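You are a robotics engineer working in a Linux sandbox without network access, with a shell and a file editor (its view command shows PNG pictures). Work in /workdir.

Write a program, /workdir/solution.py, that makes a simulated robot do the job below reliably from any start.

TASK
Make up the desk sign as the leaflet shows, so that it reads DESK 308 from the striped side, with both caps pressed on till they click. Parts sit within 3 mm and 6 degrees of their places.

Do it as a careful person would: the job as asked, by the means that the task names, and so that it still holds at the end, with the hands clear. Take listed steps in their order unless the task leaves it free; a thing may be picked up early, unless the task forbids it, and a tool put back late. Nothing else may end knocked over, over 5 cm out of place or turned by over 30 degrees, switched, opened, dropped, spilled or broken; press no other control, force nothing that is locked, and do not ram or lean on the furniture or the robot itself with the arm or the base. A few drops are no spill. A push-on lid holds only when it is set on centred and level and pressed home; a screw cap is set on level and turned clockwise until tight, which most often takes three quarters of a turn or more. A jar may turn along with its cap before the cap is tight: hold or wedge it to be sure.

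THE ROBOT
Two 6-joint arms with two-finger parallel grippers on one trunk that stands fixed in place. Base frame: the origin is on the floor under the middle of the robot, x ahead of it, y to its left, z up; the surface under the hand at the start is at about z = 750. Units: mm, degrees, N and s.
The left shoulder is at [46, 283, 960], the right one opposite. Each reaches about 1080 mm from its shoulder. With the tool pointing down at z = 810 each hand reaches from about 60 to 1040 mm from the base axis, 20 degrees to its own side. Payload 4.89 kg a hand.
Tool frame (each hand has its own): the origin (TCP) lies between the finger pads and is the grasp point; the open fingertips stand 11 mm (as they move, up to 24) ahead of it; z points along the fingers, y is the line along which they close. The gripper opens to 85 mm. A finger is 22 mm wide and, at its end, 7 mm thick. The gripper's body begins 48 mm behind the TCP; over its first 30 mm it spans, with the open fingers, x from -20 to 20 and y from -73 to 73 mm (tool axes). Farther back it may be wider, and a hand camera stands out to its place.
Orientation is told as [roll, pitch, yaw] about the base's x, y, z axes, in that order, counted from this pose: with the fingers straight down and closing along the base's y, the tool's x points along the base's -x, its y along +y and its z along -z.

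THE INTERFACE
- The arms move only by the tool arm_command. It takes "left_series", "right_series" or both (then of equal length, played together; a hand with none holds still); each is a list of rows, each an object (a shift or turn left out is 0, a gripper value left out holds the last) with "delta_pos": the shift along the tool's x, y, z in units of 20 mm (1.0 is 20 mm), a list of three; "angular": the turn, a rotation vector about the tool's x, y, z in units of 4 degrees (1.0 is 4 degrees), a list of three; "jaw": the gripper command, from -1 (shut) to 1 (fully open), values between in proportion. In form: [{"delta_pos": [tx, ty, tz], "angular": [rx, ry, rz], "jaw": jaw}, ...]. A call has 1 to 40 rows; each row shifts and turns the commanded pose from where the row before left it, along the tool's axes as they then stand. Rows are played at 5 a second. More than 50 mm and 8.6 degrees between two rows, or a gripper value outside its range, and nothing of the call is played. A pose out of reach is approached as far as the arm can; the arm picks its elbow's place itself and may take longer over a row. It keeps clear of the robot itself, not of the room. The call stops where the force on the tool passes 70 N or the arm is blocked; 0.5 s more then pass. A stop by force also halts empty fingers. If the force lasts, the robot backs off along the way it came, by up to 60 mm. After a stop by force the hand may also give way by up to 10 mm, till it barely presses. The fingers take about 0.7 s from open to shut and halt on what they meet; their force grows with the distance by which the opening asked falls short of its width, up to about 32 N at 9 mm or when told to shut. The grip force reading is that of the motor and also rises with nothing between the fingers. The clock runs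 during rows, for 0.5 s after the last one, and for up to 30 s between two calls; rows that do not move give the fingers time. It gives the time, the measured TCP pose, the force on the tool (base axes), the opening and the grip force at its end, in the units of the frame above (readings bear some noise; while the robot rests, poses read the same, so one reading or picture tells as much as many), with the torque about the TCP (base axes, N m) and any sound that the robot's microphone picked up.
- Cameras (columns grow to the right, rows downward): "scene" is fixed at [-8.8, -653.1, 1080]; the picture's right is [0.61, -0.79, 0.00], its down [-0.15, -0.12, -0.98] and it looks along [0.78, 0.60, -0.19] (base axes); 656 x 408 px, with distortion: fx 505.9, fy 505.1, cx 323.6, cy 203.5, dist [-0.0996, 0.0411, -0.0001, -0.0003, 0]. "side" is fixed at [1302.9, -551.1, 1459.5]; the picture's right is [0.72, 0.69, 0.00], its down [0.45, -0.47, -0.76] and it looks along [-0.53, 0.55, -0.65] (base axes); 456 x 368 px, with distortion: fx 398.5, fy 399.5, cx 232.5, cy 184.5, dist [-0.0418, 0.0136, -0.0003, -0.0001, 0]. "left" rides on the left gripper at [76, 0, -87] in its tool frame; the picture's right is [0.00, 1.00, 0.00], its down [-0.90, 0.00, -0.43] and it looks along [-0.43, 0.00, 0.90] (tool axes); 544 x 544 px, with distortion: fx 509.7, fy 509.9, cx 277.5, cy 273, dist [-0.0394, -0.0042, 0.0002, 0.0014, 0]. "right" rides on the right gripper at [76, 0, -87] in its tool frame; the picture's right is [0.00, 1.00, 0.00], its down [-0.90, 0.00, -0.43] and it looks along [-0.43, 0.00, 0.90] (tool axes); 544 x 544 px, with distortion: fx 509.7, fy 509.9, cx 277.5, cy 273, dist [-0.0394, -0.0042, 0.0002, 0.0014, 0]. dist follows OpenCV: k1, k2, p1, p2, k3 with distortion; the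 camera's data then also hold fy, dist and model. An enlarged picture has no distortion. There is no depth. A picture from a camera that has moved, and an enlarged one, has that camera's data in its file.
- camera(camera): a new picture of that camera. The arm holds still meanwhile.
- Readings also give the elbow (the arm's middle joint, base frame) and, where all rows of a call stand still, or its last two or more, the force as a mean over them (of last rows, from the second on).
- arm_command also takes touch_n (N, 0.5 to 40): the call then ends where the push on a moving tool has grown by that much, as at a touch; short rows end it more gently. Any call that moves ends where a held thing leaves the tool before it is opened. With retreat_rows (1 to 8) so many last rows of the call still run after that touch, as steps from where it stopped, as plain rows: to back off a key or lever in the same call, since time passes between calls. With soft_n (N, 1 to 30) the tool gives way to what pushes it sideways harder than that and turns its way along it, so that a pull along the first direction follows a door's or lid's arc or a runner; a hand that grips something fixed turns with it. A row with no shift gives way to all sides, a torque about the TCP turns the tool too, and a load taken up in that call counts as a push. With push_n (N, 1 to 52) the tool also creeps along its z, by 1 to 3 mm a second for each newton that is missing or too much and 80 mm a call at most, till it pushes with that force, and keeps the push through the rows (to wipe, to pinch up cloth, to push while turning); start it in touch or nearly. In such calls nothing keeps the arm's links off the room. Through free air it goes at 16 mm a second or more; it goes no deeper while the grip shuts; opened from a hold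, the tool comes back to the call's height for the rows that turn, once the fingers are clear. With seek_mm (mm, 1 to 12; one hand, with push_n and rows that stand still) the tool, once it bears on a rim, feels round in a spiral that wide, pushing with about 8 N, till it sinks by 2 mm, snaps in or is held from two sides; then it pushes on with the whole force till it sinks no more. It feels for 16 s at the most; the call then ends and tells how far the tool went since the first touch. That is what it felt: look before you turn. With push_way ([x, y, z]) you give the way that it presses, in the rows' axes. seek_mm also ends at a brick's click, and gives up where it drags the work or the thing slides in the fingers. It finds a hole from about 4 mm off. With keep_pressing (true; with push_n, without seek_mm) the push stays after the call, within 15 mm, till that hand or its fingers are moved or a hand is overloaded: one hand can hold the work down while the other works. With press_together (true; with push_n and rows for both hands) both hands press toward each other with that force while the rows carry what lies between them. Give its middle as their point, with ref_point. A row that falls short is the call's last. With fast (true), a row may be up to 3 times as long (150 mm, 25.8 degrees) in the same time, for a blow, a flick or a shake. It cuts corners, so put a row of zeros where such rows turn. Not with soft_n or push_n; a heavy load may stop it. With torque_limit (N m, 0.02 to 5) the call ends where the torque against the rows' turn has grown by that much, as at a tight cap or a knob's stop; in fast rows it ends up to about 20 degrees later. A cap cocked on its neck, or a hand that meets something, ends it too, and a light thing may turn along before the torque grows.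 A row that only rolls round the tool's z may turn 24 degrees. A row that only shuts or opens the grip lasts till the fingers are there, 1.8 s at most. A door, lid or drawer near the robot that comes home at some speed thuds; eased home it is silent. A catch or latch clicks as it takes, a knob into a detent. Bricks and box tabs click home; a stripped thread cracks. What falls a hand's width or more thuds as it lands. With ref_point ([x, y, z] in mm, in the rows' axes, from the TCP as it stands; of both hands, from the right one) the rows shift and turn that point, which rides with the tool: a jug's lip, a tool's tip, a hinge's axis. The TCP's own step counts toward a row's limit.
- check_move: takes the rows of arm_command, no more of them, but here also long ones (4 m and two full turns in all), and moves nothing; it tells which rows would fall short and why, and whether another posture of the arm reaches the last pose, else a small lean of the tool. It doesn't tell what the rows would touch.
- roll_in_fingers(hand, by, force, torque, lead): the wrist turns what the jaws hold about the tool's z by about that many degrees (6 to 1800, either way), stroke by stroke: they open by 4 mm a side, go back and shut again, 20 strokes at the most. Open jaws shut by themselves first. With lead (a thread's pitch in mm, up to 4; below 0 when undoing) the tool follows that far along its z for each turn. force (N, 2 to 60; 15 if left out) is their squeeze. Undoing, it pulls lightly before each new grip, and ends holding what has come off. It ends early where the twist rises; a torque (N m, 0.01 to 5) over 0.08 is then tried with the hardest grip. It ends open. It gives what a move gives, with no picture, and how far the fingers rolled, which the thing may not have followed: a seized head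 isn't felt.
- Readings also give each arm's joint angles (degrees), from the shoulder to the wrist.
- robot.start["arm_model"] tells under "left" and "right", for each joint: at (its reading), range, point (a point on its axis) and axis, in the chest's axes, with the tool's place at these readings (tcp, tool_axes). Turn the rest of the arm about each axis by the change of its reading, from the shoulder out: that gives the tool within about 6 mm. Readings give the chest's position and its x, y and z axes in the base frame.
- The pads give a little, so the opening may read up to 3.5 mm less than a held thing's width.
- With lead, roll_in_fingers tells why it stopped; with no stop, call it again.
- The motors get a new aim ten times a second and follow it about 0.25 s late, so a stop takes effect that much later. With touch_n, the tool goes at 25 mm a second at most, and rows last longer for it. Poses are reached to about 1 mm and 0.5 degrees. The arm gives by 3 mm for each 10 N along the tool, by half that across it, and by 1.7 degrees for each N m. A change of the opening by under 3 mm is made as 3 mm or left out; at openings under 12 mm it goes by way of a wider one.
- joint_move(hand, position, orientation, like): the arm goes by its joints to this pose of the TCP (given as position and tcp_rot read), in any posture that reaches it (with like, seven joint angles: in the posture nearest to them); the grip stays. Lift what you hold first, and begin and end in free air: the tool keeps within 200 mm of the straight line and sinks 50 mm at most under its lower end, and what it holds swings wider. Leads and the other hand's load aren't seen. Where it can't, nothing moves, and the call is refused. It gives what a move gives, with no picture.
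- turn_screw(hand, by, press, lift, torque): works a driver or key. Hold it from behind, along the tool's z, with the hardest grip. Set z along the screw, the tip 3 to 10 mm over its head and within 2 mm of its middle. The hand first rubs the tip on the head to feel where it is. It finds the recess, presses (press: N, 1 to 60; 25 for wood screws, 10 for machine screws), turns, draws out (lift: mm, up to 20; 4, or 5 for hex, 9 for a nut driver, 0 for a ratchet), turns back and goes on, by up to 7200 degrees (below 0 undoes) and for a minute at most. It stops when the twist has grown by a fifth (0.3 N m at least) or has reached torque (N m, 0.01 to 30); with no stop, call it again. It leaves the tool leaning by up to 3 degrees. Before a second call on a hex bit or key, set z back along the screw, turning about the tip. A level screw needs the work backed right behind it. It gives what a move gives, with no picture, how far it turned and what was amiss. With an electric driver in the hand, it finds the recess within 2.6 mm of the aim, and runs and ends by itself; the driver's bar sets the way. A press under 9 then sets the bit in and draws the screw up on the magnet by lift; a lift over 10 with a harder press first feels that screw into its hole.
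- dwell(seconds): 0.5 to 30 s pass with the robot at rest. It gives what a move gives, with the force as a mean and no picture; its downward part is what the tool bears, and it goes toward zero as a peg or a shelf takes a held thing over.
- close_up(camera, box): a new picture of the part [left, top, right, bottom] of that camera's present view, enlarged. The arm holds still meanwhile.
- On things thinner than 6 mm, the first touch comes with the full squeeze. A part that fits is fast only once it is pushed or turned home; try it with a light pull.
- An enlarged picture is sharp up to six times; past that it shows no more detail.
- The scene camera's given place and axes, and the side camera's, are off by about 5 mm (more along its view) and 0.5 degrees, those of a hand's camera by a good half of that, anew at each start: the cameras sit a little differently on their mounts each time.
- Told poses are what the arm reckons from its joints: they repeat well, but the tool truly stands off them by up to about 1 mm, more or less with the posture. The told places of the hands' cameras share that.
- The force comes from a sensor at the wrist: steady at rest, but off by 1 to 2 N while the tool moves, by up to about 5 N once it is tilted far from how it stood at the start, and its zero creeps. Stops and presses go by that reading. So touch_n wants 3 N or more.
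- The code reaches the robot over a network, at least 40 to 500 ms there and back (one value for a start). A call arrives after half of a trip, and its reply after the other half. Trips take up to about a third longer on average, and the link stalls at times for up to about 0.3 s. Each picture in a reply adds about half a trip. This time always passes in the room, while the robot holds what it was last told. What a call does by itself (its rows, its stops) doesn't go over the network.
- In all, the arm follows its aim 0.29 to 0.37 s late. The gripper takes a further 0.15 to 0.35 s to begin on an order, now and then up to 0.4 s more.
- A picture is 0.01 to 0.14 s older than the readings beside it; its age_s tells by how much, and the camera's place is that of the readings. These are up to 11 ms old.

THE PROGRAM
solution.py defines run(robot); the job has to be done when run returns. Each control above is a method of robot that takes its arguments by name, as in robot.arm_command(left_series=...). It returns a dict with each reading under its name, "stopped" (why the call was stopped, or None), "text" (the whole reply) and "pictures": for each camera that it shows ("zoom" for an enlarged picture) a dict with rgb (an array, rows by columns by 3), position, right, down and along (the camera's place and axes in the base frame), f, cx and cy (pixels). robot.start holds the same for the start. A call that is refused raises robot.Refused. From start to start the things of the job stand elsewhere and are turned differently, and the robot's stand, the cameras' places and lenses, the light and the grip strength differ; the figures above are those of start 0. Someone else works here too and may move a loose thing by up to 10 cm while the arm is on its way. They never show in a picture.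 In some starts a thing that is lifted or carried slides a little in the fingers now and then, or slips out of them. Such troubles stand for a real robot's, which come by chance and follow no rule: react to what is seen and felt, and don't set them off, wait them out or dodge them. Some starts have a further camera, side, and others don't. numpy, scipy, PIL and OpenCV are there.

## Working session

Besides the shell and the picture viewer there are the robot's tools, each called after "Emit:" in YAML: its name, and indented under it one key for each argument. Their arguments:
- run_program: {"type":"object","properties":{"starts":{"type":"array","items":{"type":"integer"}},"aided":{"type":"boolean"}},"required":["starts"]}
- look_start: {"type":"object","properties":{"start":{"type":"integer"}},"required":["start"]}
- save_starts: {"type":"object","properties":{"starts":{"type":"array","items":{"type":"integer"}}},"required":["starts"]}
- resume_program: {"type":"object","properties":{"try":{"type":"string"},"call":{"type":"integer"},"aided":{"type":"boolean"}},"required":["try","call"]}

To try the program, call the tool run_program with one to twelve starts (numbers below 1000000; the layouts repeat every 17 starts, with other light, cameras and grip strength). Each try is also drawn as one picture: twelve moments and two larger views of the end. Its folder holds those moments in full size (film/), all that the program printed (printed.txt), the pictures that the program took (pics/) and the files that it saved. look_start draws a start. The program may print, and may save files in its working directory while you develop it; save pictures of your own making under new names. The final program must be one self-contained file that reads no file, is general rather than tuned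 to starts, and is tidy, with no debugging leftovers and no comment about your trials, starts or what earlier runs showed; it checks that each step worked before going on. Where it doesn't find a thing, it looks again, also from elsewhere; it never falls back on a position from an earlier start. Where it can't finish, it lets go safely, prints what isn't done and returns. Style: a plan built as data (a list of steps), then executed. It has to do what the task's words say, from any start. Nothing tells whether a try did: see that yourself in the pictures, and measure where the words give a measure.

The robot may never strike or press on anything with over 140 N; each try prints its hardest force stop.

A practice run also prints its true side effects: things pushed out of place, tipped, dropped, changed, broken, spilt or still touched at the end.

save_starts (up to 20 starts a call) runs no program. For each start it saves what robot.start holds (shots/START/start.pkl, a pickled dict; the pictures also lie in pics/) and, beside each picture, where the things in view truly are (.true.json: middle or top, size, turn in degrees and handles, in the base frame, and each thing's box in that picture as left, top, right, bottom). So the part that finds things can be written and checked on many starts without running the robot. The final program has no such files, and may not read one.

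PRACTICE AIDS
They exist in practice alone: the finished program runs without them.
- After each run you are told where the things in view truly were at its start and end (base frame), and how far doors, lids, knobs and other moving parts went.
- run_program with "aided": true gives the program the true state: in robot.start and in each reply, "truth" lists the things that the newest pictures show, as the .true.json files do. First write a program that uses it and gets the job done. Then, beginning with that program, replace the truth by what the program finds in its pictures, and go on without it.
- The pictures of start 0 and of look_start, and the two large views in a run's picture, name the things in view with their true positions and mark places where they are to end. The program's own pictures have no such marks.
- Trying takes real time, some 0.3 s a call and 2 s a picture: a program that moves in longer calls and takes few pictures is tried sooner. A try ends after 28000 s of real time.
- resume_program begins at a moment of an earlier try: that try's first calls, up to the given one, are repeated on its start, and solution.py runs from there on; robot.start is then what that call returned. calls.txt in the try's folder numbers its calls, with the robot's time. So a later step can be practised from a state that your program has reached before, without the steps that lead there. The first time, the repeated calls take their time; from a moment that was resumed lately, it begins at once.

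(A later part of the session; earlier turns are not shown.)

```bash
cd /workdir && cat src/4_motion.py src/5_planning.py
```

```text
# ---------------------------------------------------------------------------------------------------
# The arms
# ---------------------------------------------------------------------------------------------------

# slack: how much farther the arm could stretch; twist: the last joint; links: points along wrist and forearm.
Posture = namedtuple('Posture', 'slack twist links')


class Arm:
    """The kinematics of one arm, elbow up, from the robot's own model of it."""

    def __init__(self, model, chest):
        points, axes = np.array(model['point']), np.array(model['axis'])
        side = axes[1] * np.sign(axes[1][1])
        flat = points - np.outer(points @ side, side)
        self.base = points[0] + chest
        self.offset = (points[6] - points[0]) @ side
        self.upper, self.fore = norm(flat[3] - flat[1]), norm(flat[4] - flat[3])
        self.knuckle = abs((points[6] - points[4]) @ axes[5])
        self.tool = abs((model['tcp'] - points[5]) @ axes[6])

    def wrist_axes(self, position, pointing):
        """The wrist's middle, the normal of the arm's plane and the direction of the last link but one."""
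        wrist = position - self.tool * pointing
        out = (wrist - self.base)[:2]
        heading = np.arctan2(out[1], out[0]) - np.arcsin(np.clip(self.offset / norm(out), -1, 1))
        side = np.array([-np.sin(heading), np.cos(heading), 0])
        return wrist, side, unit(np.cross(pointing, side))

    def posture(self, pose):
        wrist, side, link = self.wrist_axes(pose[:3, 3], pose[:3, 2])
        bend = wrist - self.knuckle * link
        end = bend - self.offset * side
        span = norm(end - self.base)
        opening = np.arccos(np.clip((self.upper ** 2 + span ** 2 - self.fore ** 2) / (2 * self.upper * span), -1, 1))
        way = (end - self.base) / span
        elbow = self.base + self.upper * (np.cos(opening) * way + np.sin(opening) * np.cross(way, side))
        twist = np.degrees(np.arctan2(link @ pose[:3, 1], -link @ pose[:3, 0]))
        links = np.vstack([np.linspace(wrist, bend, 3), np.linspace(bend, end, 4), np.linspace(end, elbow, 8)])
        return Posture(self.upper + self.fore - span, twist, links)

    def reaches(self, pose, slack=4.0):
        posture = self.posture(pose)
        return posture.slack >= slack and abs(posture.twist) <= 170 and posture.links[0, 0] > 270

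    def raised(self, pose, height):
        """The pose lifted to a height, and drawn in toward the shoulder as far as the reach needs."""
        pose = shifted(pose, max(0, height - pose[2, 3]) * Z)
        inward = unit((self.base - pose[:3, 3]) * (1, 1, 0))
        for _ in range(80):
            if self.posture(pose).slack >= 3:
                break
            pose = shifted(pose, 4 * inward)
        return pose

    def sweep(self, start, end, pace):
        """Poses, one to a row, from start to end, with the last joint kept within its range."""
        twists = self.posture(start).twist, self.posture(end).twist

        def between(share):
            mix = start + share * (end - start)
            pointing = unit(mix[:3, 2])
            link = self.wrist_axes(mix[:3, 3], pointing)[2]
            straight = frame(mix[:3, 3], np.array([-link, np.cross(link, pointing), pointing]).T)
            return straight @ frame(turn=(twists[0] + share * (twists[1] - twists[0])) * Z)

        probes = [between(share) for share in np.linspace(0, 1, 7)]
        turn = 6 * max(norm(turn_of(inverse(a) @ b)) for a, b in zip(probes, probes[1:]))
        count = int(np.ceil(max(norm(end[:3, 3] - start[:3, 3]) / pace, turn / 7.5) - 0.01))
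        return [between((row + 1) / count) for row in range(count)]


@functools.lru_cache(maxsize=None)
def hand_points(opening):
    """Points over the hand, and the room that each of them needs."""
    boxes = gripper_boxes(opening) + [CAMERA_BOX]
    groups = [surface(solid, 5 if index < 2 else 8 if index < 6 else 16) for index, solid in enumerate(boxes)]
    room = [np.full(len(group), 0.8 if index < 2 else 2 if index < 8 else 5) for index, group in enumerate(groups)]
    return np.vstack(groups), np.concatenate(room)


class Hand:
    """One arm with its gripper and camera. load is the thing it holds, with its pose in the tool's axes."""

    LINK_RADIUS = 55

    def __init__(self, robot, side):
        self.robot, self.side = robot, side
        self.arm = Arm(robot.start['arm_model'][side], np.array(robot.start['chest position']))
        self.rest = frame((330, 1.15 * self.arm.base[1], DESK + 380), 180 * Y)
        self.mount = np.eye(4)
        self.calibrated = False
        self.camera_offsets = []
        self.load = None
        self.span = 0.0
        self.sounds = ''
        self.read(robot.start)
        self.aim = self.pose

    def read(self, reply):
        turn = Rotation.from_euler('xyz', reply[f'{self.side}_tcp_rot'], degrees=True).as_matrix()
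        self.pose = frame(reply[f'{self.side}_position'], turn @ np.diag([-1.0, 1.0, -1.0]))
        self.opening = reply[f'{self.side}_gripper_width']
        self.sounds += ' ' + str(reply.get('heard') or '')

    def clicked(self):
        return 'snap' in self.sounds or 'click' in self.sounds

    def held(self):
        """The load where it is now, with the gripper, camera and arm that hold it."""
        links = [Box(frame(point), np.full(3, 45)) for point in self.arm.posture(self.pose).links]
        holder = placed(gripper_boxes(self.opening) + [CAMERA_BOX], self.pose) + links
        return Thing(self.load.shape, self.pose @ self.load.pose, self.load.label, holder)

    def command(self, rows, **options):
        """Plays rows; tells whether they were stopped."""
        try:
            reply = self.robot.arm_command(**{f'{self.side}_series': rows}, **options)
        except self.robot.Refused as refusal:
            self.aim = self.pose
            raise Trouble(f'the {self.side} arm refused a move: {refusal}') from None
        self.read(reply)
        if reply['stopped'] or 'push_n' in options:
            self.aim = self.pose
        if self.load and self.opening < 0.6 * self.span:
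            name, self.load = self.load.name, None
            raise Trouble(f'the {name} slipped out of the fingers')
        return bool(reply['stopped'])

    def follow(self, path, settle=0, **options):
        """Goes through poses, one to a row; tells whether the hand was stopped on the way."""
        rows = []
        for pose in path:
            step = inverse(self.aim) @ pose
            rows.append({'delta_pos': (step[:3, 3] / 20).tolist(), 'angular': (turn_of(step) / 4).tolist()})
            self.aim = pose
        rows += [{}] * settle
        return any(self.command(rows[first:first + 40], **options) for first in range(0, len(rows), 40))

    def feel(self, goal, force=6, pace=5):
        """Moves in a straight line till it touches something; tells whether it did."""
        return self.follow(self.arm.sweep(self.aim, goal, pace), touch_n=force)

    def sink(self, height, force):
        """Goes slowly straight down to a height or till it touches something; tells whether it did."""
        return self.feel(shifted(self.aim, (height - self.aim[2, 3]) * Z), force, pace=1.5)

    def push(self, force, shifts):
        """Presses straight down, and meanwhile goes through some shifts from where it is, one to a row."""
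        self.follow([shifted(self.aim, shift) for shift in shifts], push_n=force, push_way=(-self.aim[2, :3]).tolist())

    def glide(self, path):
        """Follows a path through free air to its end. The aim is drawn toward where the hand really gets."""
        for _ in range(3):
            if path and self.follow(path, settle=1):
                self.follow([], settle=4)
                raise Trouble(f'the {self.side} arm was stopped on its way')
            drift = inverse(self.aim) @ self.pose
            if norm(drift[:3, 3]) < 2.5:
                self.aim = self.aim @ frame(0.4 * drift[:3, 3], 0.4 * turn_of(drift))
                return
            path, self.aim = self.arm.sweep(self.pose, self.aim, 10), self.pose
        raise Trouble(f'the {self.side} arm fell short')

    def move(self, goal, pace=10):
        self.glide(self.arm.sweep(self.aim, goal, pace))

    def clearance(self, pose, opening, boxes, cargo=()):
        """The least room, beyond what is needed, between hand, arm and cargo and the boxes or the desk."""
        points, room = hand_points(round(opening))
        links = self.arm.posture(pose).links
        points = np.vstack([apply(pose, np.vstack([points, *cargo])), links])
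        room = np.r_[room, np.zeros(len(points) - len(room) - len(links)), np.full(len(links), self.LINK_RADIUS)]
        return (np.minimum(distances(points, boxes), points[:, 2] - DESK) - room).min()

    def cargo(self):
        """Points over the load, as it is held and as it would hang after sliding down in the fingers."""
        if not self.load:
            return []
        points = apply(self.load.pose, surface(self.load.shape.boxes[0], 10))
        return [points, points - self.pose[2, :3] * min(35, 2 * self.load.shape.half[2])]

    def travel(self, goal, boxes):
        """Goes to a pose by the lowest way that keeps well clear of the boxes."""
        start, cargo = self.aim, self.cargo()
        ends = [(pose, self.clearance(pose, self.opening, boxes, cargo)) for pose in (start, goal)]
        over = frame((600, self.arm.base[1] / 2, 0), 180 * Y)

        def margin(pose):
            wanted = min(min(room, 20) - 1 + 0.3 * (norm(pose[:2, 3] - end[:2, 3]) + norm(turn_of(inverse(end) @ pose)))
                         for end, room in ends)
            return self.clearance(pose, self.opening, boxes, cargo) - min(wanted, 25)

        ways = []
        for detour, height in itertools.product(([], [over]), (130, 170, 220, 290)):
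            knots = [start] + [self.arm.raised(pose, DESK + height) for pose in [start] + detour + [goal]] + [goal]
            path = [pose for a, b in zip(knots, knots[1:]) for pose in self.arm.sweep(a, b, 25 if cargo else 35)]
            ways.append((min(map(margin, path), default=0), path))
            if ways[-1][0] >= 0:
                break
        least, path = max(ways, key=lambda way: way[0])
        if least < -15:
            raise Trouble(f'the {self.side} arm has no clear way')
        self.glide(path)

    def align(self, goal, points):
        """Brings points of the tool over their places at a goal. Tiny moves are coarse, so it hops there anew."""
        for attempt in range(6):
            if norm((apply(self.pose, points) - apply(goal, points))[:, :2]).max() > 0.5 + 0.05 * attempt:
                self.glide([shifted(goal, 5 * goal[:3, 1] + 3 * Z), goal])

    def open(self, opening):
        if self.load or abs(opening - self.opening) > 3:
            self.load = None
            self.command([{'jaw': opening / 42.5 - 1}])

    def shut(self):
        self.command([{'jaw': -1}])
        self.span = self.opening

    def look(self, points=None):
        """Takes a picture: of all that the camera sees, or enlarged round some points."""
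        sample = self.robot.start['pictures'][self.side]
        size = np.array(sample['rgb'].shape[1::-1])
        low, high = 0 * size, size
        if points is not None:
            seen = apply(inverse(self.pose @ CAMERA @ self.mount), points)
            pixels = np.clip(seen[:, :2] / np.maximum(seen[:, 2:], 1) * sample['f'] + (sample['cx'], sample['cy']), 0, size)
            side = np.clip(np.ptp(pixels, axis=0).max() + 60, 130, size.min())
            low = np.clip((pixels.min(axis=0) + pixels.max(axis=0) - side) / 2, 0, size - side)
            high = low + side
        reply = self.robot.close_up(camera=self.side, box=[int(value) for value in (*low, *high)])
        view = View(reply['pictures']['zoom'], self.mount, placed(gripper_boxes(self.opening), self.pose))
        self.camera_offsets.append(inverse(view.told) @ self.pose)
        self.pose = view.told @ np.mean(self.camera_offsets, axis=0)
        return view

    def gauge(self, view):
        """Trues the load's place between the fingers from a view of it upright; gives how far it has slid down."""
        shape, held = self.load.shape, self.held().pose
        best = max((fit(shape, shifted(held, -slide * Z), [view], (0, 1, 2, 0, 0, 0))
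                    for slide in np.arange(0, min(40, 2 * shape.half[2]), 3)), key=lambda each: each.support + each.weakest)
        if best.support < 0.8:
            return 0
        self.load.pose = self.load.pose @ frame((inverse(held) @ best.pose)[1, 3] * Y)
        return max(0, held[2, 3] - best.pose[2, 3])

    def lookout(self, pose, asides, boxes):
        """The first of some poses beside this one that has room round it, else the roomiest."""
        poses = [self.arm.raised(shifted(pose, aside), DESK + 120) for aside in asides]
        return max(poses, key=lambda each: min(12, self.clearance(each, self.opening, boxes, self.cargo()[:1])))

    def viewpoint(self, target, heading, tilt, distance, boxes):
        """(How far off, the tool's pose) for the nearest thing to a look along heading, tilt from plumb."""
        camera = frame(target, heading * Z) @ frame(turn=(180 - tilt) * Y) @ frame(turn=90 * Z) @ frame(-distance * Z)
        ideal = camera @ inverse(CAMERA)
        hinge = unit(np.cross(Z, self.arm.base - target))
        options = itertools.product(range(0, 90, 6), (0, 15, -15, 30, -30, 60, -60, 90, -90))
        for lean, swing in sorted(options, key=lambda option: option[0] + 0.6 * abs(option[1])):
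            pose = turned(turned(ideal, swing * Z, target), lean * hinge, target)
            if pose[2, 2] < -0.55 and self.arm.reaches(pose, 12) and self.clearance(pose, 85, boxes, self.cargo()) > 25:
                return lean + 0.6 * abs(swing), pose
        return np.inf, None
# ---------------------------------------------------------------------------------------------------
# Choosing a hand and a grip
# ---------------------------------------------------------------------------------------------------

# start, end: the part's poses; grip: the tool's pose in the part's axes; opening: the jaws' before they shut.
Move = namedtuple('Move', 'hand start end grip opening')

STAND_OFF = 55
RELEASE = 12
MEETING = (600, 0, DESK + 190)


def alike(shape, pose):
    """The poses that come to the same for a part."""
    if shape is CAP and abs(pose[2, 2]) < 0.9:
        return [pose]
    return [pose @ frame(turn=angle * Z) for angle in range(0, 360, {CAP: 30, RAIL: 180}.get(shape, 360))]


def grip_width(shape, grip):
    return 2 * shape.half @ np.abs(grip[:3, 1])


def drawn_back(tool, extent):
    """The tool's pose, moved so that its camera sees as far as that along the tool's x."""
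    return tool @ frame(max(0, extent - 50) * (X - Z))


def place_pads(shape, axes, settings):
    """The grip with these tool axes whose pads cover the part best and touch nothing else in any (pose, boxes)."""
    half = np.abs(axes.T) @ shape.half
    tips = np.array(list(itertools.product(np.arange(-12, 13, 2.0), [0], np.arange(-half[2], 11, 0.5))))
    extent = (0, 0, 6.5) if shape is CAP else np.minimum(shape.half - 0.5, 30) * (np.abs(axes[:, 1]) < 0.5)
    patch = np.array(list(itertools.product(*(np.linspace(-each, each, 13 if each else 1) for each in extent)))) @ axes
    weights = np.exp(-(norm(patch) / 16) ** 2)
    inside = np.minimum(11 - np.abs(patch[:, 0] - tips[:, :1]), 3 * (tips[:, 2:] - patch[:, 2]))
    cover = np.sqrt(np.maximum(inside, 0) / 11) @ weights / weights.sum() - 0.001 * np.abs(tips[:, 0])
    outline = [(0, 0)] + [(side * 11, -back) for side in (-1, 1) for back in (0, 12, 24)] + [(-15, -37), (15, -37)]
    rim = np.array([(x, side * (half[1] + out), z) for x, z in outline for side in (-1, 1) for out in (0, 12)])
    points = (tips[:, None] + rim).reshape(-1, 3) @ axes.T
    for pose, boxes in settings:
        there = apply(pose, points)
        room = np.minimum(distances(there, near(boxes, pose[:3, 3], 70)) - 0.5, there[:, 2] - DESK)
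        cover[room.reshape(len(tips), -1).min(axis=1) < 1.4] = 0
    if cover.max() < (0.1 if shape is CAP else 0.02):
        return None
    return frame(axes @ (tips[cover.argmax()] - fingertip(2 * half[1]) * Z), axes)


def workable(hand, pose, width, opening, boxes):
    """Whether a hand can get to a pose and away from it, both with open jaws and with the part in them."""
    stages = [(pose, opening), (pose, width), (shifted(pose, 15 * Z), width), (shifted(pose, 40 * Z), width),
              (pose @ frame(-0.4 * STAND_OFF * Z), opening), (pose @ frame(-STAND_OFF * Z), opening)]
    return all(hand.arm.reaches(stage) and hand.clearance(stage, jaws, boxes) > 0 for stage, jaws in stages)


def strain(hand, pose):
    """How awkward a tool pose is: leaning, stretched or wound up."""
    posture = hand.arm.posture(pose)
    if pose[2, 2] > -0.45 or posture.slack < 0 or abs(posture.twist) > 168 or posture.links[:, 2].min() < DESK + 70:
        return np.inf
    return np.degrees(np.arccos(min(-pose[2, 2], 1))) + 0.4 * max(0, 25 - posture.slack) + 0.02 * abs(posture.twist)


def plan_move(hands, thing, ends, boxes, closings=(Y, -Y)):
    """The least awkward way to bring a thing to one of the poses in one grip; None if there is none."""
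    shape, options = thing.shape, []
    starts = alike(shape, thing.pose) if shape is CAP else [thing.pose]
    for hand, closing, angle in itertools.product(hands, closings, range(0, 360, 5)):
        across = np.roll(closing, 1)
        axes = frame(turn=angle * closing)[:3, :3] @ np.array([across, closing, np.cross(across, closing)]).T
        rough = frame(-16 * axes[:, 2], axes)
        picks, places = ([(strain(hand, pose @ rough), pose) for pose in poses if pose[2, :3] @ axes[:, 2] < -0.45]
                         for poses in (starts, ends))
        options += [(a + b + 0.02 * max(a, b) ** 1.5, hand, start, end, axes)
                    for (a, start), (b, end) in itertools.product(picks, places) if a + b < np.inf]
    for _, hand, start, end, axes in sorted(options, key=lambda option: option[0])[:400]:
        grip = place_pads(shape, axes, ((start, boxes + thing.holder), (end, boxes)))
        if grip is None:
            continue
        width = grip_width(shape, grip)
        if workable(hand, end @ grip, width, width + RELEASE, boxes):
            for opening in (width + 24, width + 9):
                if workable(hand, start @ grip, width, opening, boxes + thing.holder):
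                    return Move(hand, start, end, grip, opening)
    return None


def free_places(shape, free, boxes, beside):
    """A few places on the bare desk with room round them, within reach of both hands and not far from a point."""
    cells, free = GRID[::8, ::8].reshape(-1, 3), free[::8, ::8].ravel()
    room = np.minimum(free, distances(cells, boxes)) - shape.half.max()
    merit = np.minimum(room, 90) - 0.15 * norm(cells - (680, 0, DESK)) - 0.05 * norm(cells - beside)
    merit[room < 10] = -np.inf
    for _ in range(4):
        if merit.max() > -np.inf:
            yield cells[merit.argmax()]
            merit[norm(cells - cells[merit.argmax()]) < 100] = -np.inf


def desk_poses(shape, up, place):
    """The part resting at a place with one of its axes up, at various headings."""
    across = np.roll(up, 1)
    axes = np.array([across, np.cross(up, across), up])
    return [frame(place + shape.half @ np.abs(up) * Z, heading * Z) @ frame(turn=axes) for heading in range(0, 360, 30)]


def upward(pose):
    """The part's axis that points most nearly up."""
    return max((X, Y, Z, -X, -Y, -Z), key=lambda axis: pose[2, :3] @ axis)


def plan_halt(hands, thing, free, boxes):
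    """A move to a free place that leaves a thing upright, or else a quarter turn from upright."""
    shape = thing.shape
    places = list(free_places(shape, free, boxes, thing.position))
    for up, place in itertools.product({CAP: (Z, X, -X), RAIL: (Z, Y, -Y)}.get(shape, (Z, X, -X, Y, -Y)), places):
        edges = (Z, -Z, X, -X) if shape is DIGIT_TILE else (Z, -Z)
        move = plan_move(hands, thing, desk_poses(shape, up, place), boxes, edges if up[1] else (Y, -Y))
        if move:
            return move
    return None


def plan_lift(hands, thing, boxes):
    """For a fallen tile or rail, a square grip that leaves its middle free for the other hand. The move has no end."""
    if thing.shape is CAP or thing.pose[2, 2] > 0.9:
        return None
    level = Y if abs(thing.pose[2, 1]) < 0.7 else Z
    closing, aside = {DIGIT_TILE: (X, 0), WORD_TILE: (Z, 29), RAIL: (level, 45)}[thing.shape]
    half = np.r_[13 if aside else 18, thing.shape.half[1:]]
    for hand, offset in itertools.product(hands, (frame(aside * X), frame(-aside * X))):
        portion = Thing(Shape([box(-half, half)]), thing.pose @ offset)
        move = plan_move([hand], portion, [portion.pose], boxes, (closing, -closing))
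        if move and np.abs(move.grip[:3, 2]).max() > 0.98:
            return Move(hand, thing.pose, None, offset @ move.grip, move.opening)
    return None


def plan_touch(hands, points, boxes):
    """(hand, pose at the first point) for the least awkward way of the shut fingertips to some points, or None."""
    options = []
    for hand, lean, swing, twist in itertools.product(hands, range(0, 46, 3), range(0, 360, 45), range(0, 360, 30)):
        heading = bearing(points[0] - hand.arm.base) + swing
        axes = frame(turn=heading * Z) @ frame(turn=(180 - lean) * Y) @ frame(turn=twist * Z)
        poses = [shifted(axes, point) @ frame(-fingertip(0) * Z) for point in points]
        options.append((max(strain(hand, pose) for pose in poses), hand, poses))
    for cost, hand, poses in sorted(options, key=lambda option: option[0]):
        if cost < np.inf and all(hand.arm.reaches(pose, 8) and hand.clearance(pose, 0, boxes) > 0 for pose in poses):
            return hand, poses[0]
    return None


def ways_out(thing, boxes):
    """Shifts over the desk that leave more room round a thing for fingers and gripper or bring it nearer, best first."""
    points = surface(Box(thing.pose, thing.shape.half - 2), 6)
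    middle = points[norm(points - thing.position) < 45]

    def overlap(shift):
        return np.sum(distances(points + shift, boxes) == 0)

    def merit(shift):
        fingers = min(distances(middle + shift, boxes).min(), 30)
        gripper = min(distances(thing.position[None] + shift + 55 * Z, boxes)[0], 90)
        return fingers + gripper - 0.2 * norm(thing.position + shift - MEETING)

    doubt = min(overlap(0), 0.1 * len(points))
    shifts = [shift for length in (60, 35, 15) for shift in ring(0, length, 16)
              if all(overlap(share * shift) <= (1 - share) * doubt for share in np.linspace(0.2, 1, 8))]
    return sorted(shifts, key=merit, reverse=True)[:8]


def offering(giver, taker):
    """The pose in which one hand holds its load out to the other: top first, unless the fingers cover that."""
    toward = bearing(taker.arm.base - giver.arm.base)
    way = frame(turn=toward * Z)[:3, :3] @ (X + Z)
    first = giver.load.pose[:3, 2 if abs(giver.load.pose[2, 2]) < 0.8 else 1]
    poses = [frame(MEETING, (toward + swing) * Z) @ frame(turn=(180 - lean) * Y) @ frame(turn=twist * Z)
             for swing, lean, twist in itertools.product((0, 20, -20), (45, 60), range(0, 360, 10))]
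    return max(filter(giver.arm.reaches, poses), key=lambda pose: way @ pose[:3, :3] @ first)
```

```bash
cd /workdir && cat src/6_job.py
```

```text
# ---------------------------------------------------------------------------------------------------
# The job
# ---------------------------------------------------------------------------------------------------

# Where each hand looks the desk over from: x, y to its own side, height above the desk, pitch ahead.
LOOKOUTS = ((770, 130, 350, 0), (770, 410, 350, 0), (600, 410, 370, 30), (520, 410, 430, 0),
            (640, 210, 420, -25), (520, 130, 430, 0), (600, 130, 370, 30))

# Where a part does not go in: the radii with which it is rubbed on the rim, and the shifts along the stand to try.
RUBS = (1.3, 2.3)
PROBES = (0, 0, 2, -2)

TRIES = 15


class Job:
    """What is known of the desk, and the actions on it. One hand works while the other rests."""

    def __init__(self, robot):
        self.hands = [Hand(robot, 'left'), Hand(robot, 'right')]
        self.stand = None
        self.things = []
        self.spots = []
        self.seated = []
        self.clicked = []
        self.free = None
        self.surveys = 0
        self.stale = True
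        self.busy = None
        self.baffled = None

    def seat(self, step):
        return self.stand.pose @ frame(step.seat)

    def parts(self, stand_pose):
        return [Thing(shape_of(step.part), stand_pose @ frame(step.seat)) for step in self.seated]

    def sign(self):
        return [self.stand] + self.parts(self.stand.pose) if self.stand else []

    def railed(self):
        return any(step.part == 'rail' for step in self.seated)

    def obstacles(self, *but):
        """Boxes round all that is in the way, but for some things or hands. A hand counts while it has a load."""
        loads = [hand.held() for hand in self.hands if hand.load and hand not in but]
        things = [thing for thing in self.sign() + self.things + loads if thing not in but]
        return ROOM + solids(things) + [solid for load in loads for solid in load.holder]

    def undone(self):
        return [step for step in PLAN if step not in (self.clicked if step.clicks else self.seated)]

    def park(self, hands):
        for hand in hands:
            if norm(hand.pose[:3, 3] - hand.rest[:3, 3]) > 20:
                hand.travel(hand.rest, self.obstacles(hand))

    def go(self, hand, pose):
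        self.park(other for other in self.hands if other is not hand and not other.load)
        hand.travel(pose, self.obstacles(hand))

    # ----- Looking -----

    def circle(self, hands, thing, sights):
        """Views of a thing at several (heading, tilt, distance), by the hand that gets there best."""
        middle, boxes = thing.corners.mean(axis=0), self.obstacles(*hands)
        tours = [(hand, [hand.viewpoint(middle, *sight, boxes) for sight in sights]) for hand in hands]
        hand, tour = min(tours, key=lambda each: sum(min(off, 150) for off, _ in each[1])
                         + 0.05 * norm(middle - each[0].arm.base))
        views = []
        for _, pose in tour:
            if pose is not None:
                self.go(hand, pose)
                if not hand.load:
                    hand.open(85)
                views.append(hand.look(thing.corners))
        return views

    def overview(self):
        """Views of the whole desk, from other places each time."""
        aside = 45 * min(self.surveys, 1) * frame(turn=137 * self.surveys * Z)[:3, 0]
        self.surveys += 1
        views = []
        for hand in self.hands:
            for x, y, height, pitch in LOOKOUTS:
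                pose = frame(aside + (x, y * np.sign(hand.arm.base[1]), DESK), (180 - pitch) * Y)
                self.go(hand, hand.arm.raised(pose, DESK + height))
                hand.open(85)
                views.append(hand.look())
        return views

    def true_camera(self, hand):
        """Finds how a hand's camera sits on its mount, from views of the stand from all round."""
        ahead = bearing(self.stand.position - hand.arm.base)
        sights = ((-135, 28, 250), (-70, 52, 340), (-30, 26, 340), (30, 52, 250), (70, 26, 250), (135, 40, 340))
        views = self.circle([hand], self.stand, [(ahead + turn, tilt, distance) for turn, tilt, distance in sights])
        fits = [fit(STAND, self.stand.pose, [view], (14, 14, 12, 0, 0, 3), solids(self.things)) for view in views]
        fits = [each for each in fits if each.support > 0.55 and each.weakest > 0.45]
        if len(fits) < 4:
            raise Trouble('the stand was not seen clearly')
        self.stand.pose = calibrate(fits, hand.mount)
        hand.calibrated = True

    def find_stand(self, views):
        """Finds the stand. Tiles may hide its stripe, so once it has any it is taken to face as it did."""
        guesses = likely_poses(STAND, views, solids(self.things))
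        if self.seated:
            guesses = [guess @ frame(turn=180 * Z * (guess[:3, 0] @ self.stand.pose[:3, 0] < 0))
                       for guess in guesses + [self.stand.pose]]
        fits = [fit(STAND, guess, views, (4, 4, 0, 0, 0, 2), solids(self.things + self.parts(guess))) for guess in guesses]
        if not fits:
            raise Trouble('the stand was not found')
        rough = [hand for hand in self.hands if not hand.calibrated]
        found = fits[self.surveys // 3 % len(fits)] if rough else max(fits, key=lambda each: each.support + each.weakest)
        self.stand = Thing(STAND, found.pose)
        for hand in rough[::-1]:
            self.true_camera(hand)

    def survey(self):
        """Finds everything on the desk anew."""
        views = self.overview()
        before, self.things = self.things, find_leaflet(raised_print(views))
        self.find_stand(views)
        self.things += find_blocks(views, self.sign() + self.things)
        if not self.railed():
            self.things += find_rail(views, self.sign() + self.things)
        self.things += find_strays(views, self.stand, self.sign() + self.things)
        missed = [thing for thing in before if thing.shape in (RAIL, CAP, *TILES)
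                  and not near(solids(self.things), thing.position, 5)]
        self.spots = [thing for thing in self.things if thing.label == 'spot'] + missed
        self.things = [thing for thing in self.things if thing.label != 'spot']
        self.free = free_radius(views)

    def examine(self, thing):
        """Looks at a thing from three sides to learn what it is and just how it lies."""
        heading = bearing(thing.position)
        if thing.shape in TILES and abs(thing.pose[2, 1]) < 0.7:
            heading = bearing(thing.pose[:3, 1])
        spread = 50 if thing.label and not near(solids(self.sign()), thing.position, 50) else 110
        views = self.circle(self.hands, thing, [(heading + turn, 42, 280) for turn in (-spread, 0, spread)])
        return bool(views) and identify(thing, views, self.obstacles(thing))

    def blocks(self):
        return [thing for thing in self.things if thing.label == 'block']

    def strays(self):
        """The spots of the last overview, then those that closer looks round the stand and the blocks show."""
        while self.spots:
            yield self.spots.pop(0)
        for thing in [self.stand] + self.blocks():
            area = Thing(Shape([box((-170, -110, 0), (170, 110, 30))]), thing.pose)
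            sights = [(40 * self.surveys + turn, 30, 340) for turn in range(0, 360, 60)]
            views = self.circle(self.hands, area, sights)
            if len(views) > 2:
                spots = find_strays(views, self.stand, self.sign() + self.things)
                yield from (spot for spot in spots if near(solids([area]), spot.position, 40))

    def candidates(self, step):
        """Things that may be a step's part, likeliest first. Spots are looked into only as they come up."""
        shape, seat = shape_of(step.part), self.seat(step)[:3, 3]
        kin = [thing for thing in self.things if thing.shape is shape]
        kin.sort(key=lambda thing: (not thing.label, norm(thing.position - seat)))
        others = [thing for thing in kin if thing.label not in (step.part, '')]
        yield from (thing for thing in kin if thing not in others)
        if shape is CAP:
            self.spots.sort(key=lambda spot: abs(np.log(spot.shape.half[:2].max() / 11)))
        half = shape.half.max() * np.array([0.8, 0.8, 0.3]) + 15
        for spot in () if shape is RAIL else self.strays():
            thing = Thing(Shape([box(-half, half)]), frame(spot.position))
            if self.examine(thing) and self.examine(thing):
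                self.things.append(thing)
                if thing.shape is shape:
                    yield thing
        yield from others

    def find(self, step):
        """The part for a step, freshly examined. A tile that is out of its block may have its print hidden."""
        blocks = solids(self.blocks())
        for thing in self.candidates(step):
            if not self.examine(thing):
                if thing.label == step.part:
                    raise Trouble(f'the {thing.name} is not where it was')
            elif thing.label == step.part:
                return thing
            elif thing.shape is shape_of(step.part) and not thing.label and distances(thing.corners + 4 * Z, blocks).all():
                return thing
        raise Trouble(f'the {step.part} was not found')

    def track_stand(self, views, covers):
        boxes = solids(self.sign()[1:] + self.things + covers)
        found = fit(RAILED_STAND if self.railed() else STAND, self.stand.pose, views, (6, 6, 0, 0, 0, 2), boxes)
        if found.support < 0.5 or found.weakest < 0.35:
            raise Trouble('the stand is not where it was')
        self.stand.pose = found.pose

    def inspect(self, step, hands):
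        """Looks for a step's part at its place; tells whether it is there. If it lies askew, it counts as loose."""
        shape = shape_of(step.part)
        across = bearing(self.stand.pose[:3, 1] * np.sign(self.stand.pose[:3, 1] @ self.stand.position))
        views = self.circle(hands, self.stand, ((across - 35, 55, 290), (across + 35, 30, 290)))
        self.track_stand(views, [Thing(shape, self.seat(step))])
        seat, boxes = self.seat(step), solids(self.sign() + self.things)
        tilt = min(15, np.degrees(step.depth / shape.half[0]))
        for lift, spread in ((0, (1.5, 1.5, 2, 1, 1, 0.5)), (step.depth / 2, (4, 3, step.depth, 4, tilt, 1))):
            found = fit(shape, shifted(seat, lift * Z), views, spread, boxes)
            if found.support > 0.55 and found.weakest > 0.35:
                error = inverse(seat) @ found.pose
                if norm(error[:3, 3]) < 2.6 and norm(turn_of(error)[:2]) < 5:
                    self.seated.append(step)
                else:
                    self.things.append(Thing(shape, found.pose, step.part))
                return True
        return False

    # ----- Handling -----

    def grasp(self, move, thing, boxes):
        """Takes hold of a thing, looking before and after the approach. Beside a flat tile the tips feel for the desk."""
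        hand, shape = move.hand, thing.shape
        self.busy, thing.pose = hand, move.start
        ready = drawn_back(thing.pose @ move.grip @ frame(-STAND_OFF * Z), shape.half @ np.abs(move.grip[:3, 0]))
        self.go(hand, hand.lookout(ready, np.outer((40, -40, 0), ready[:3, 1]), boxes))
        hand.open(move.opening)
        spread = level_spread(thing.pose, 4, 0 if shape is CAP else 2)
        found = fit(shape, thing.pose, [hand.look(thing.corners)], spread, boxes)
        if found.support < 0.4:
            raise Trouble(f'the {thing.name} is not where it was')
        if found.weakest > 0.4:
            thing.pose = found.pose
        grasp = thing.pose @ move.grip
        touched = hand.feel(grasp @ frame(-STAND_OFF * Z), force=7, pace=10) or hand.feel(grasp, force=7)
        hand.follow([], settle=1)
        found = fit(shape, thing.pose, [hand.look(thing.corners)], np.r_[3 * np.abs(move.grip[:3, 1]).round(), 0, 0, 0], boxes)
        if touched or found.support < 0.35 or norm(found.pose[:3, 3] - thing.position) > 2:
            hand.move(hand.aim @ frame(-STAND_OFF * Z))
            raise Trouble(f'the {thing.name} did not come between the fingers')
        width = grip_width(shape, move.grip)
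        if thing.position[2] < DESK + 5:
            hand.open(width + 7)
            hand.sink(hand.pose[2, 3] - 7, force=3)
        held = inverse(hand.pose) @ thing.pose
        hand.shut()
        if not -3.5 < hand.opening - width < 2 or hand.opening < 2:
            self.let_go(hand, move.opening)
            raise Trouble(f'the fingers did not close on the {thing.name}')
        held = turned(held, np.degrees(np.cross((held @ move.grip)[:3, 1], Y)), held[:3, 3])
        hand.load = Thing(shape, shifted(held, -held[1, 3] * Y), thing.label)

    def pick(self, move, thing):
        self.grasp(move, thing, self.obstacles(thing))
        self.things.remove(thing)
        move.hand.move(shifted(move.hand.aim, 30 * Z))

    def show(self, giver, taker):
        """Holds the load out for the other hand's camera, to read it and to learn just how it is held."""
        self.go(giver, offering(giver, taker))
        thing, facing = giver.held(), bearing(giver.arm.base - taker.arm.base)
        sights = [(facing + turn, tilt, 190 + thing.shape.half[0]) for turn, tilt in ((-45, 65), (0, 78), (45, 65))]
        views = self.circle([taker], thing, sights)
        found = fit(thing.shape, thing.pose, views, (4, 4, 4, 4, 2, 4), thing.holder)
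        if found.support < 0.45 or found.weakest < 0.3:
            raise Trouble(f'the {thing.name} was not seen in the fingers')
        thing.pose = found.pose
        if not thing.label:
            read_tile(thing, views, [])
        giver.load = Thing(thing.shape, inverse(giver.pose) @ thing.pose, thing.label)

    def hand_over(self, giver, step):
        """Passes a part to the other hand; gives that hand's move."""
        taker = next(hand for hand in self.hands if hand is not giver)
        if not giver.load.label:
            self.show(giver, taker)
        self.show(giver, taker)
        thing, boxes = giver.held(), self.obstacles(giver)
        move = self.plan_seating([taker], thing, step, boxes) or plan_halt([taker], thing, self.free, boxes)
        if not move:
            raise Trouble(f'the {thing.name} cannot be handed over')
        self.grasp(move, thing, boxes + thing.holder)
        self.let_go(giver, giver.opening + RELEASE)
        return move

    def let_go(self, hand, opening):
        hand.open(opening)
        hand.move(hand.aim @ frame(-STAND_OFF * Z))

    def set_down(self, hand, pose):
        """Stands the load on the desk, feeling for it."""
        load, goal = hand.load, pose @ inverse(hand.load.pose)
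        self.go(hand, shifted(goal, 40 * Z))
        if not hand.feel(shifted(goal, 4 * Z), force=4):
            hand.feel(shifted(goal, -3 * Z), force=3, pace=1)
        thing = Thing(load.shape, frame(np.r_[hand.held().position[:2], pose[2, 3]], pose[:3, :3]), load.label)
        self.let_go(hand, hand.opening + (RELEASE if hand.opening > 10 else 4))
        self.things.append(thing)

    def lower(self, hand, goal, entry):
        """Lowers the load from its entry's height till it bears, rubbing it about while it is short of its goal."""
        half = hand.load.shape.half
        above = shifted(goal, (entry + 3) * Z)
        if not hand.feel(above):
            hand.align(above, apply(hand.load.pose, [(-half[0], 0, -half[2]), (half[0], 0, -half[2])]))
            hand.sink(goal[2, 3] - 3, force=4)
        for rub in RUBS:
            if hand.pose[2, 3] - goal[2, 3] > 2:
                hand.push(4, [*ring(0, rub, 7 + round(2 * rub)), 0])
                hand.sink(goal[2, 3] - 3, force=3)
        if hand.pose[2, 3] - goal[2, 3] < entry - 3.5:
            hand.sink(goal[2, 3] - 5, force=8)

    def insert(self, hand, step, end):
        """Puts the load into its place, after a last look at both of them from beside it."""
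        within = inverse(self.stand.pose) @ end
        hover = (105 - step.seat[2] + hand.load.shape.half[2]) * Z
        for probe in PROBES:
            goal = self.stand.pose @ within @ inverse(hand.load.pose)
            front = goal[:3, 1] * np.copysign(55, -goal[:3, 1] @ self.stand.pose[:3, 1])
            ready = drawn_back(shifted(goal, hover), hand.load.shape.half @ np.abs(hand.load.pose[0, :3]))
            self.go(hand, hand.lookout(ready, (front, -front), self.obstacles(hand)))
            view = hand.look()
            slide = hand.gauge(view)
            self.track_stand([view], [Thing(hand.load.shape, shifted(hand.held().pose, -slide * Z))])
            goal = self.stand.pose @ frame(probe * X) @ within @ inverse(hand.load.pose)
            self.go(hand, hand.arm.raised(goal, goal[2, 3] + hover[2] + slide))
            self.lower(hand, goal, step.depth + slide)
            if hand.pose[2, 3] - goal[2, 3] < slide + min(step.depth - 3.5, 6.5):
                self.let_go(hand, hand.opening + RELEASE)
                return
            hand.move(shifted(hand.aim, 25 * Z))
        raise Trouble(f'the {step.part} does not go in')

    def poise(self, hand, pose):
        """Brings the shut fingertips over a pose and lowers them till they touch."""
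        self.go(hand, hand.arm.raised(pose, DESK + 130))
        hand.shut()
        hand.move(shifted(pose, 10 * Z))
        hand.sounds = ''
        hand.feel(shifted(pose, -18 * Z), force=4, pace=2)

    def drag(self, thing):
        """Draws a thing that cannot be gripped where it lies into the open, under the fingertips."""
        boxes = self.obstacles(thing)
        top = thing.position + (thing.shape.half / np.maximum(np.abs(thing.pose[2, :3]), 0.01)).min() * Z
        for shift in ways_out(thing, boxes):
            touch = plan_touch(self.hands, np.linspace(top, top + shift, 3) + 8 * Z, boxes)
            if touch:
                hand, pose = touch
                self.poise(hand, pose)
                hand.push(3, np.linspace(0 * shift, shift, 12))
                hand.move(hand.arm.raised(hand.aim, hand.aim[2, 3] + 30))
                thing.pose = shifted(thing.pose, shift)
                return
        raise Trouble(f'the {thing.name} cannot be got at where it is')

    def press(self, step):
        """Presses a cap with the shut fingertips, harder each time, till it clicks."""
        touch = plan_touch(self.hands, [apply(self.seat(step), (CAP.half[2] + 14) * Z)], self.obstacles())
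        if not touch:
            raise Trouble('the cap is out of reach')
        hand, above = touch
        self.poise(hand, above)
        for force in (15, 30, 42, 52, 52):
            if not hand.clicked():
                hand.push(force, [0] * 8)
        hand.move(shifted(above, 15 * Z))
        if not hand.clicked():
            self.seated.remove(step)
            raise Trouble('the cap did not click')
        self.clicked.append(step)

    def plan_seating(self, hands, thing, step, boxes):
        return plan_move(hands, thing, alike(thing.shape, self.seat(step)), boxes) if thing.label == step.part else None

    def choose(self, hands, thing, step):
        """The move that seats a thing, or else one that lifts it for the other hand or puts it down elsewhere."""
        boxes = self.obstacles(thing)
        hands = sorted(hands, key=lambda hand: -norm(hand.arm.base - self.seat(step)[:3, 3]))
        return (self.plan_seating(hands, thing, step, boxes) or plan_lift(hands, thing, boxes)
                or plan_halt(hands, thing, self.free, boxes))

    def advance(self, step):
        """Brings a step's part to its seat, or else to a place on the desk from which that is easier."""
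        thing = self.find(step)
        move = self.choose([hand for hand in self.hands if hand is not self.baffled], thing, step)
        if self.baffled and not move:
            move = self.choose([self.baffled], thing, step)
        if not move:
            self.drag(thing)
            return
        self.pick(move, thing)
        hand, _, end, _, _ = self.hand_over(move.hand, step) if move.end is None else move
        if norm(end[:3, 3] - self.seat(step)[:3, 3]) > 1:
            self.set_down(hand, end)
            return
        hand.sounds = ''
        self.insert(hand, step, end)
        if step.clicks and hand.clicked():
            self.seated.append(step)
            self.clicked.append(step)
        elif not self.inspect(step, [hand]):
            raise Trouble(f'the {step.part} is not in its place')

    def unload(self):
        """Puts whatever a hand still holds on a free place of the desk, upright if it can."""
        for hand in self.hands:
            if hand.load:
                shape, grip, boxes = hand.load.shape, inverse(hand.load.pose), self.obstacles(hand)
                places = list(free_places(shape, self.free, boxes, hand.pose[:3, 3]))
                ups = [Z] * int(grip[2, 2] < -0.45) + [upward(frame(turn=180 * X) @ hand.load.pose)]
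                poses = (pose for up, place in itertools.product(ups, places)
                         for pose in sorted(desk_poses(shape, up, place), key=lambda pose: strain(hand, pose @ grip))
                         if workable(hand, shifted(pose @ grip, 2 * Z), hand.opening, hand.opening + RELEASE, boxes))
                pose = next(poses, None)
                if pose is None:
                    raise Trouble(f'there is no place to put the {hand.load.name} down')
                self.set_down(hand, pose)

    def attempt(self, step):
        """One try at a step; after any trouble the desk is looked over first."""
        if self.stale:
            self.unload()
            self.survey()
            if self.surveys > 1:
                self.inspect(step, self.hands)
            self.stale = False
        if step not in self.seated:
            self.advance(step)
        if step in self.seated and step in self.undone():
            self.press(step)

    def carry_out(self, step):
        """Tries a step till it is done. A hand that meets the same trouble twice running leaves it to the other."""
        last = None
        for _ in range(TRIES):
            try:
                self.attempt(step)
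                self.baffled = None
            except Trouble as trouble:
                print(f'{step.name}: {trouble}')
                self.baffled = self.busy if str(trouble) == last else None
                self.stale, last = True, str(trouble)
            if step not in self.undone():
                return True
        return False

    def work(self):
        for step in PLAN:
            if not self.carry_out(step) and not step.clicks:
                break
        for _ in range(3):
            try:
                self.unload()
                self.park(self.hands)
            except Trouble as trouble:
                print(f'clearing away: {trouble}')


def run(robot):
    job = Job(robot)
    job.work()
    print('Not done: ' + ', '.join(step.name for step in job.undone()) if job.undone() else 'The sign is made up.')
```

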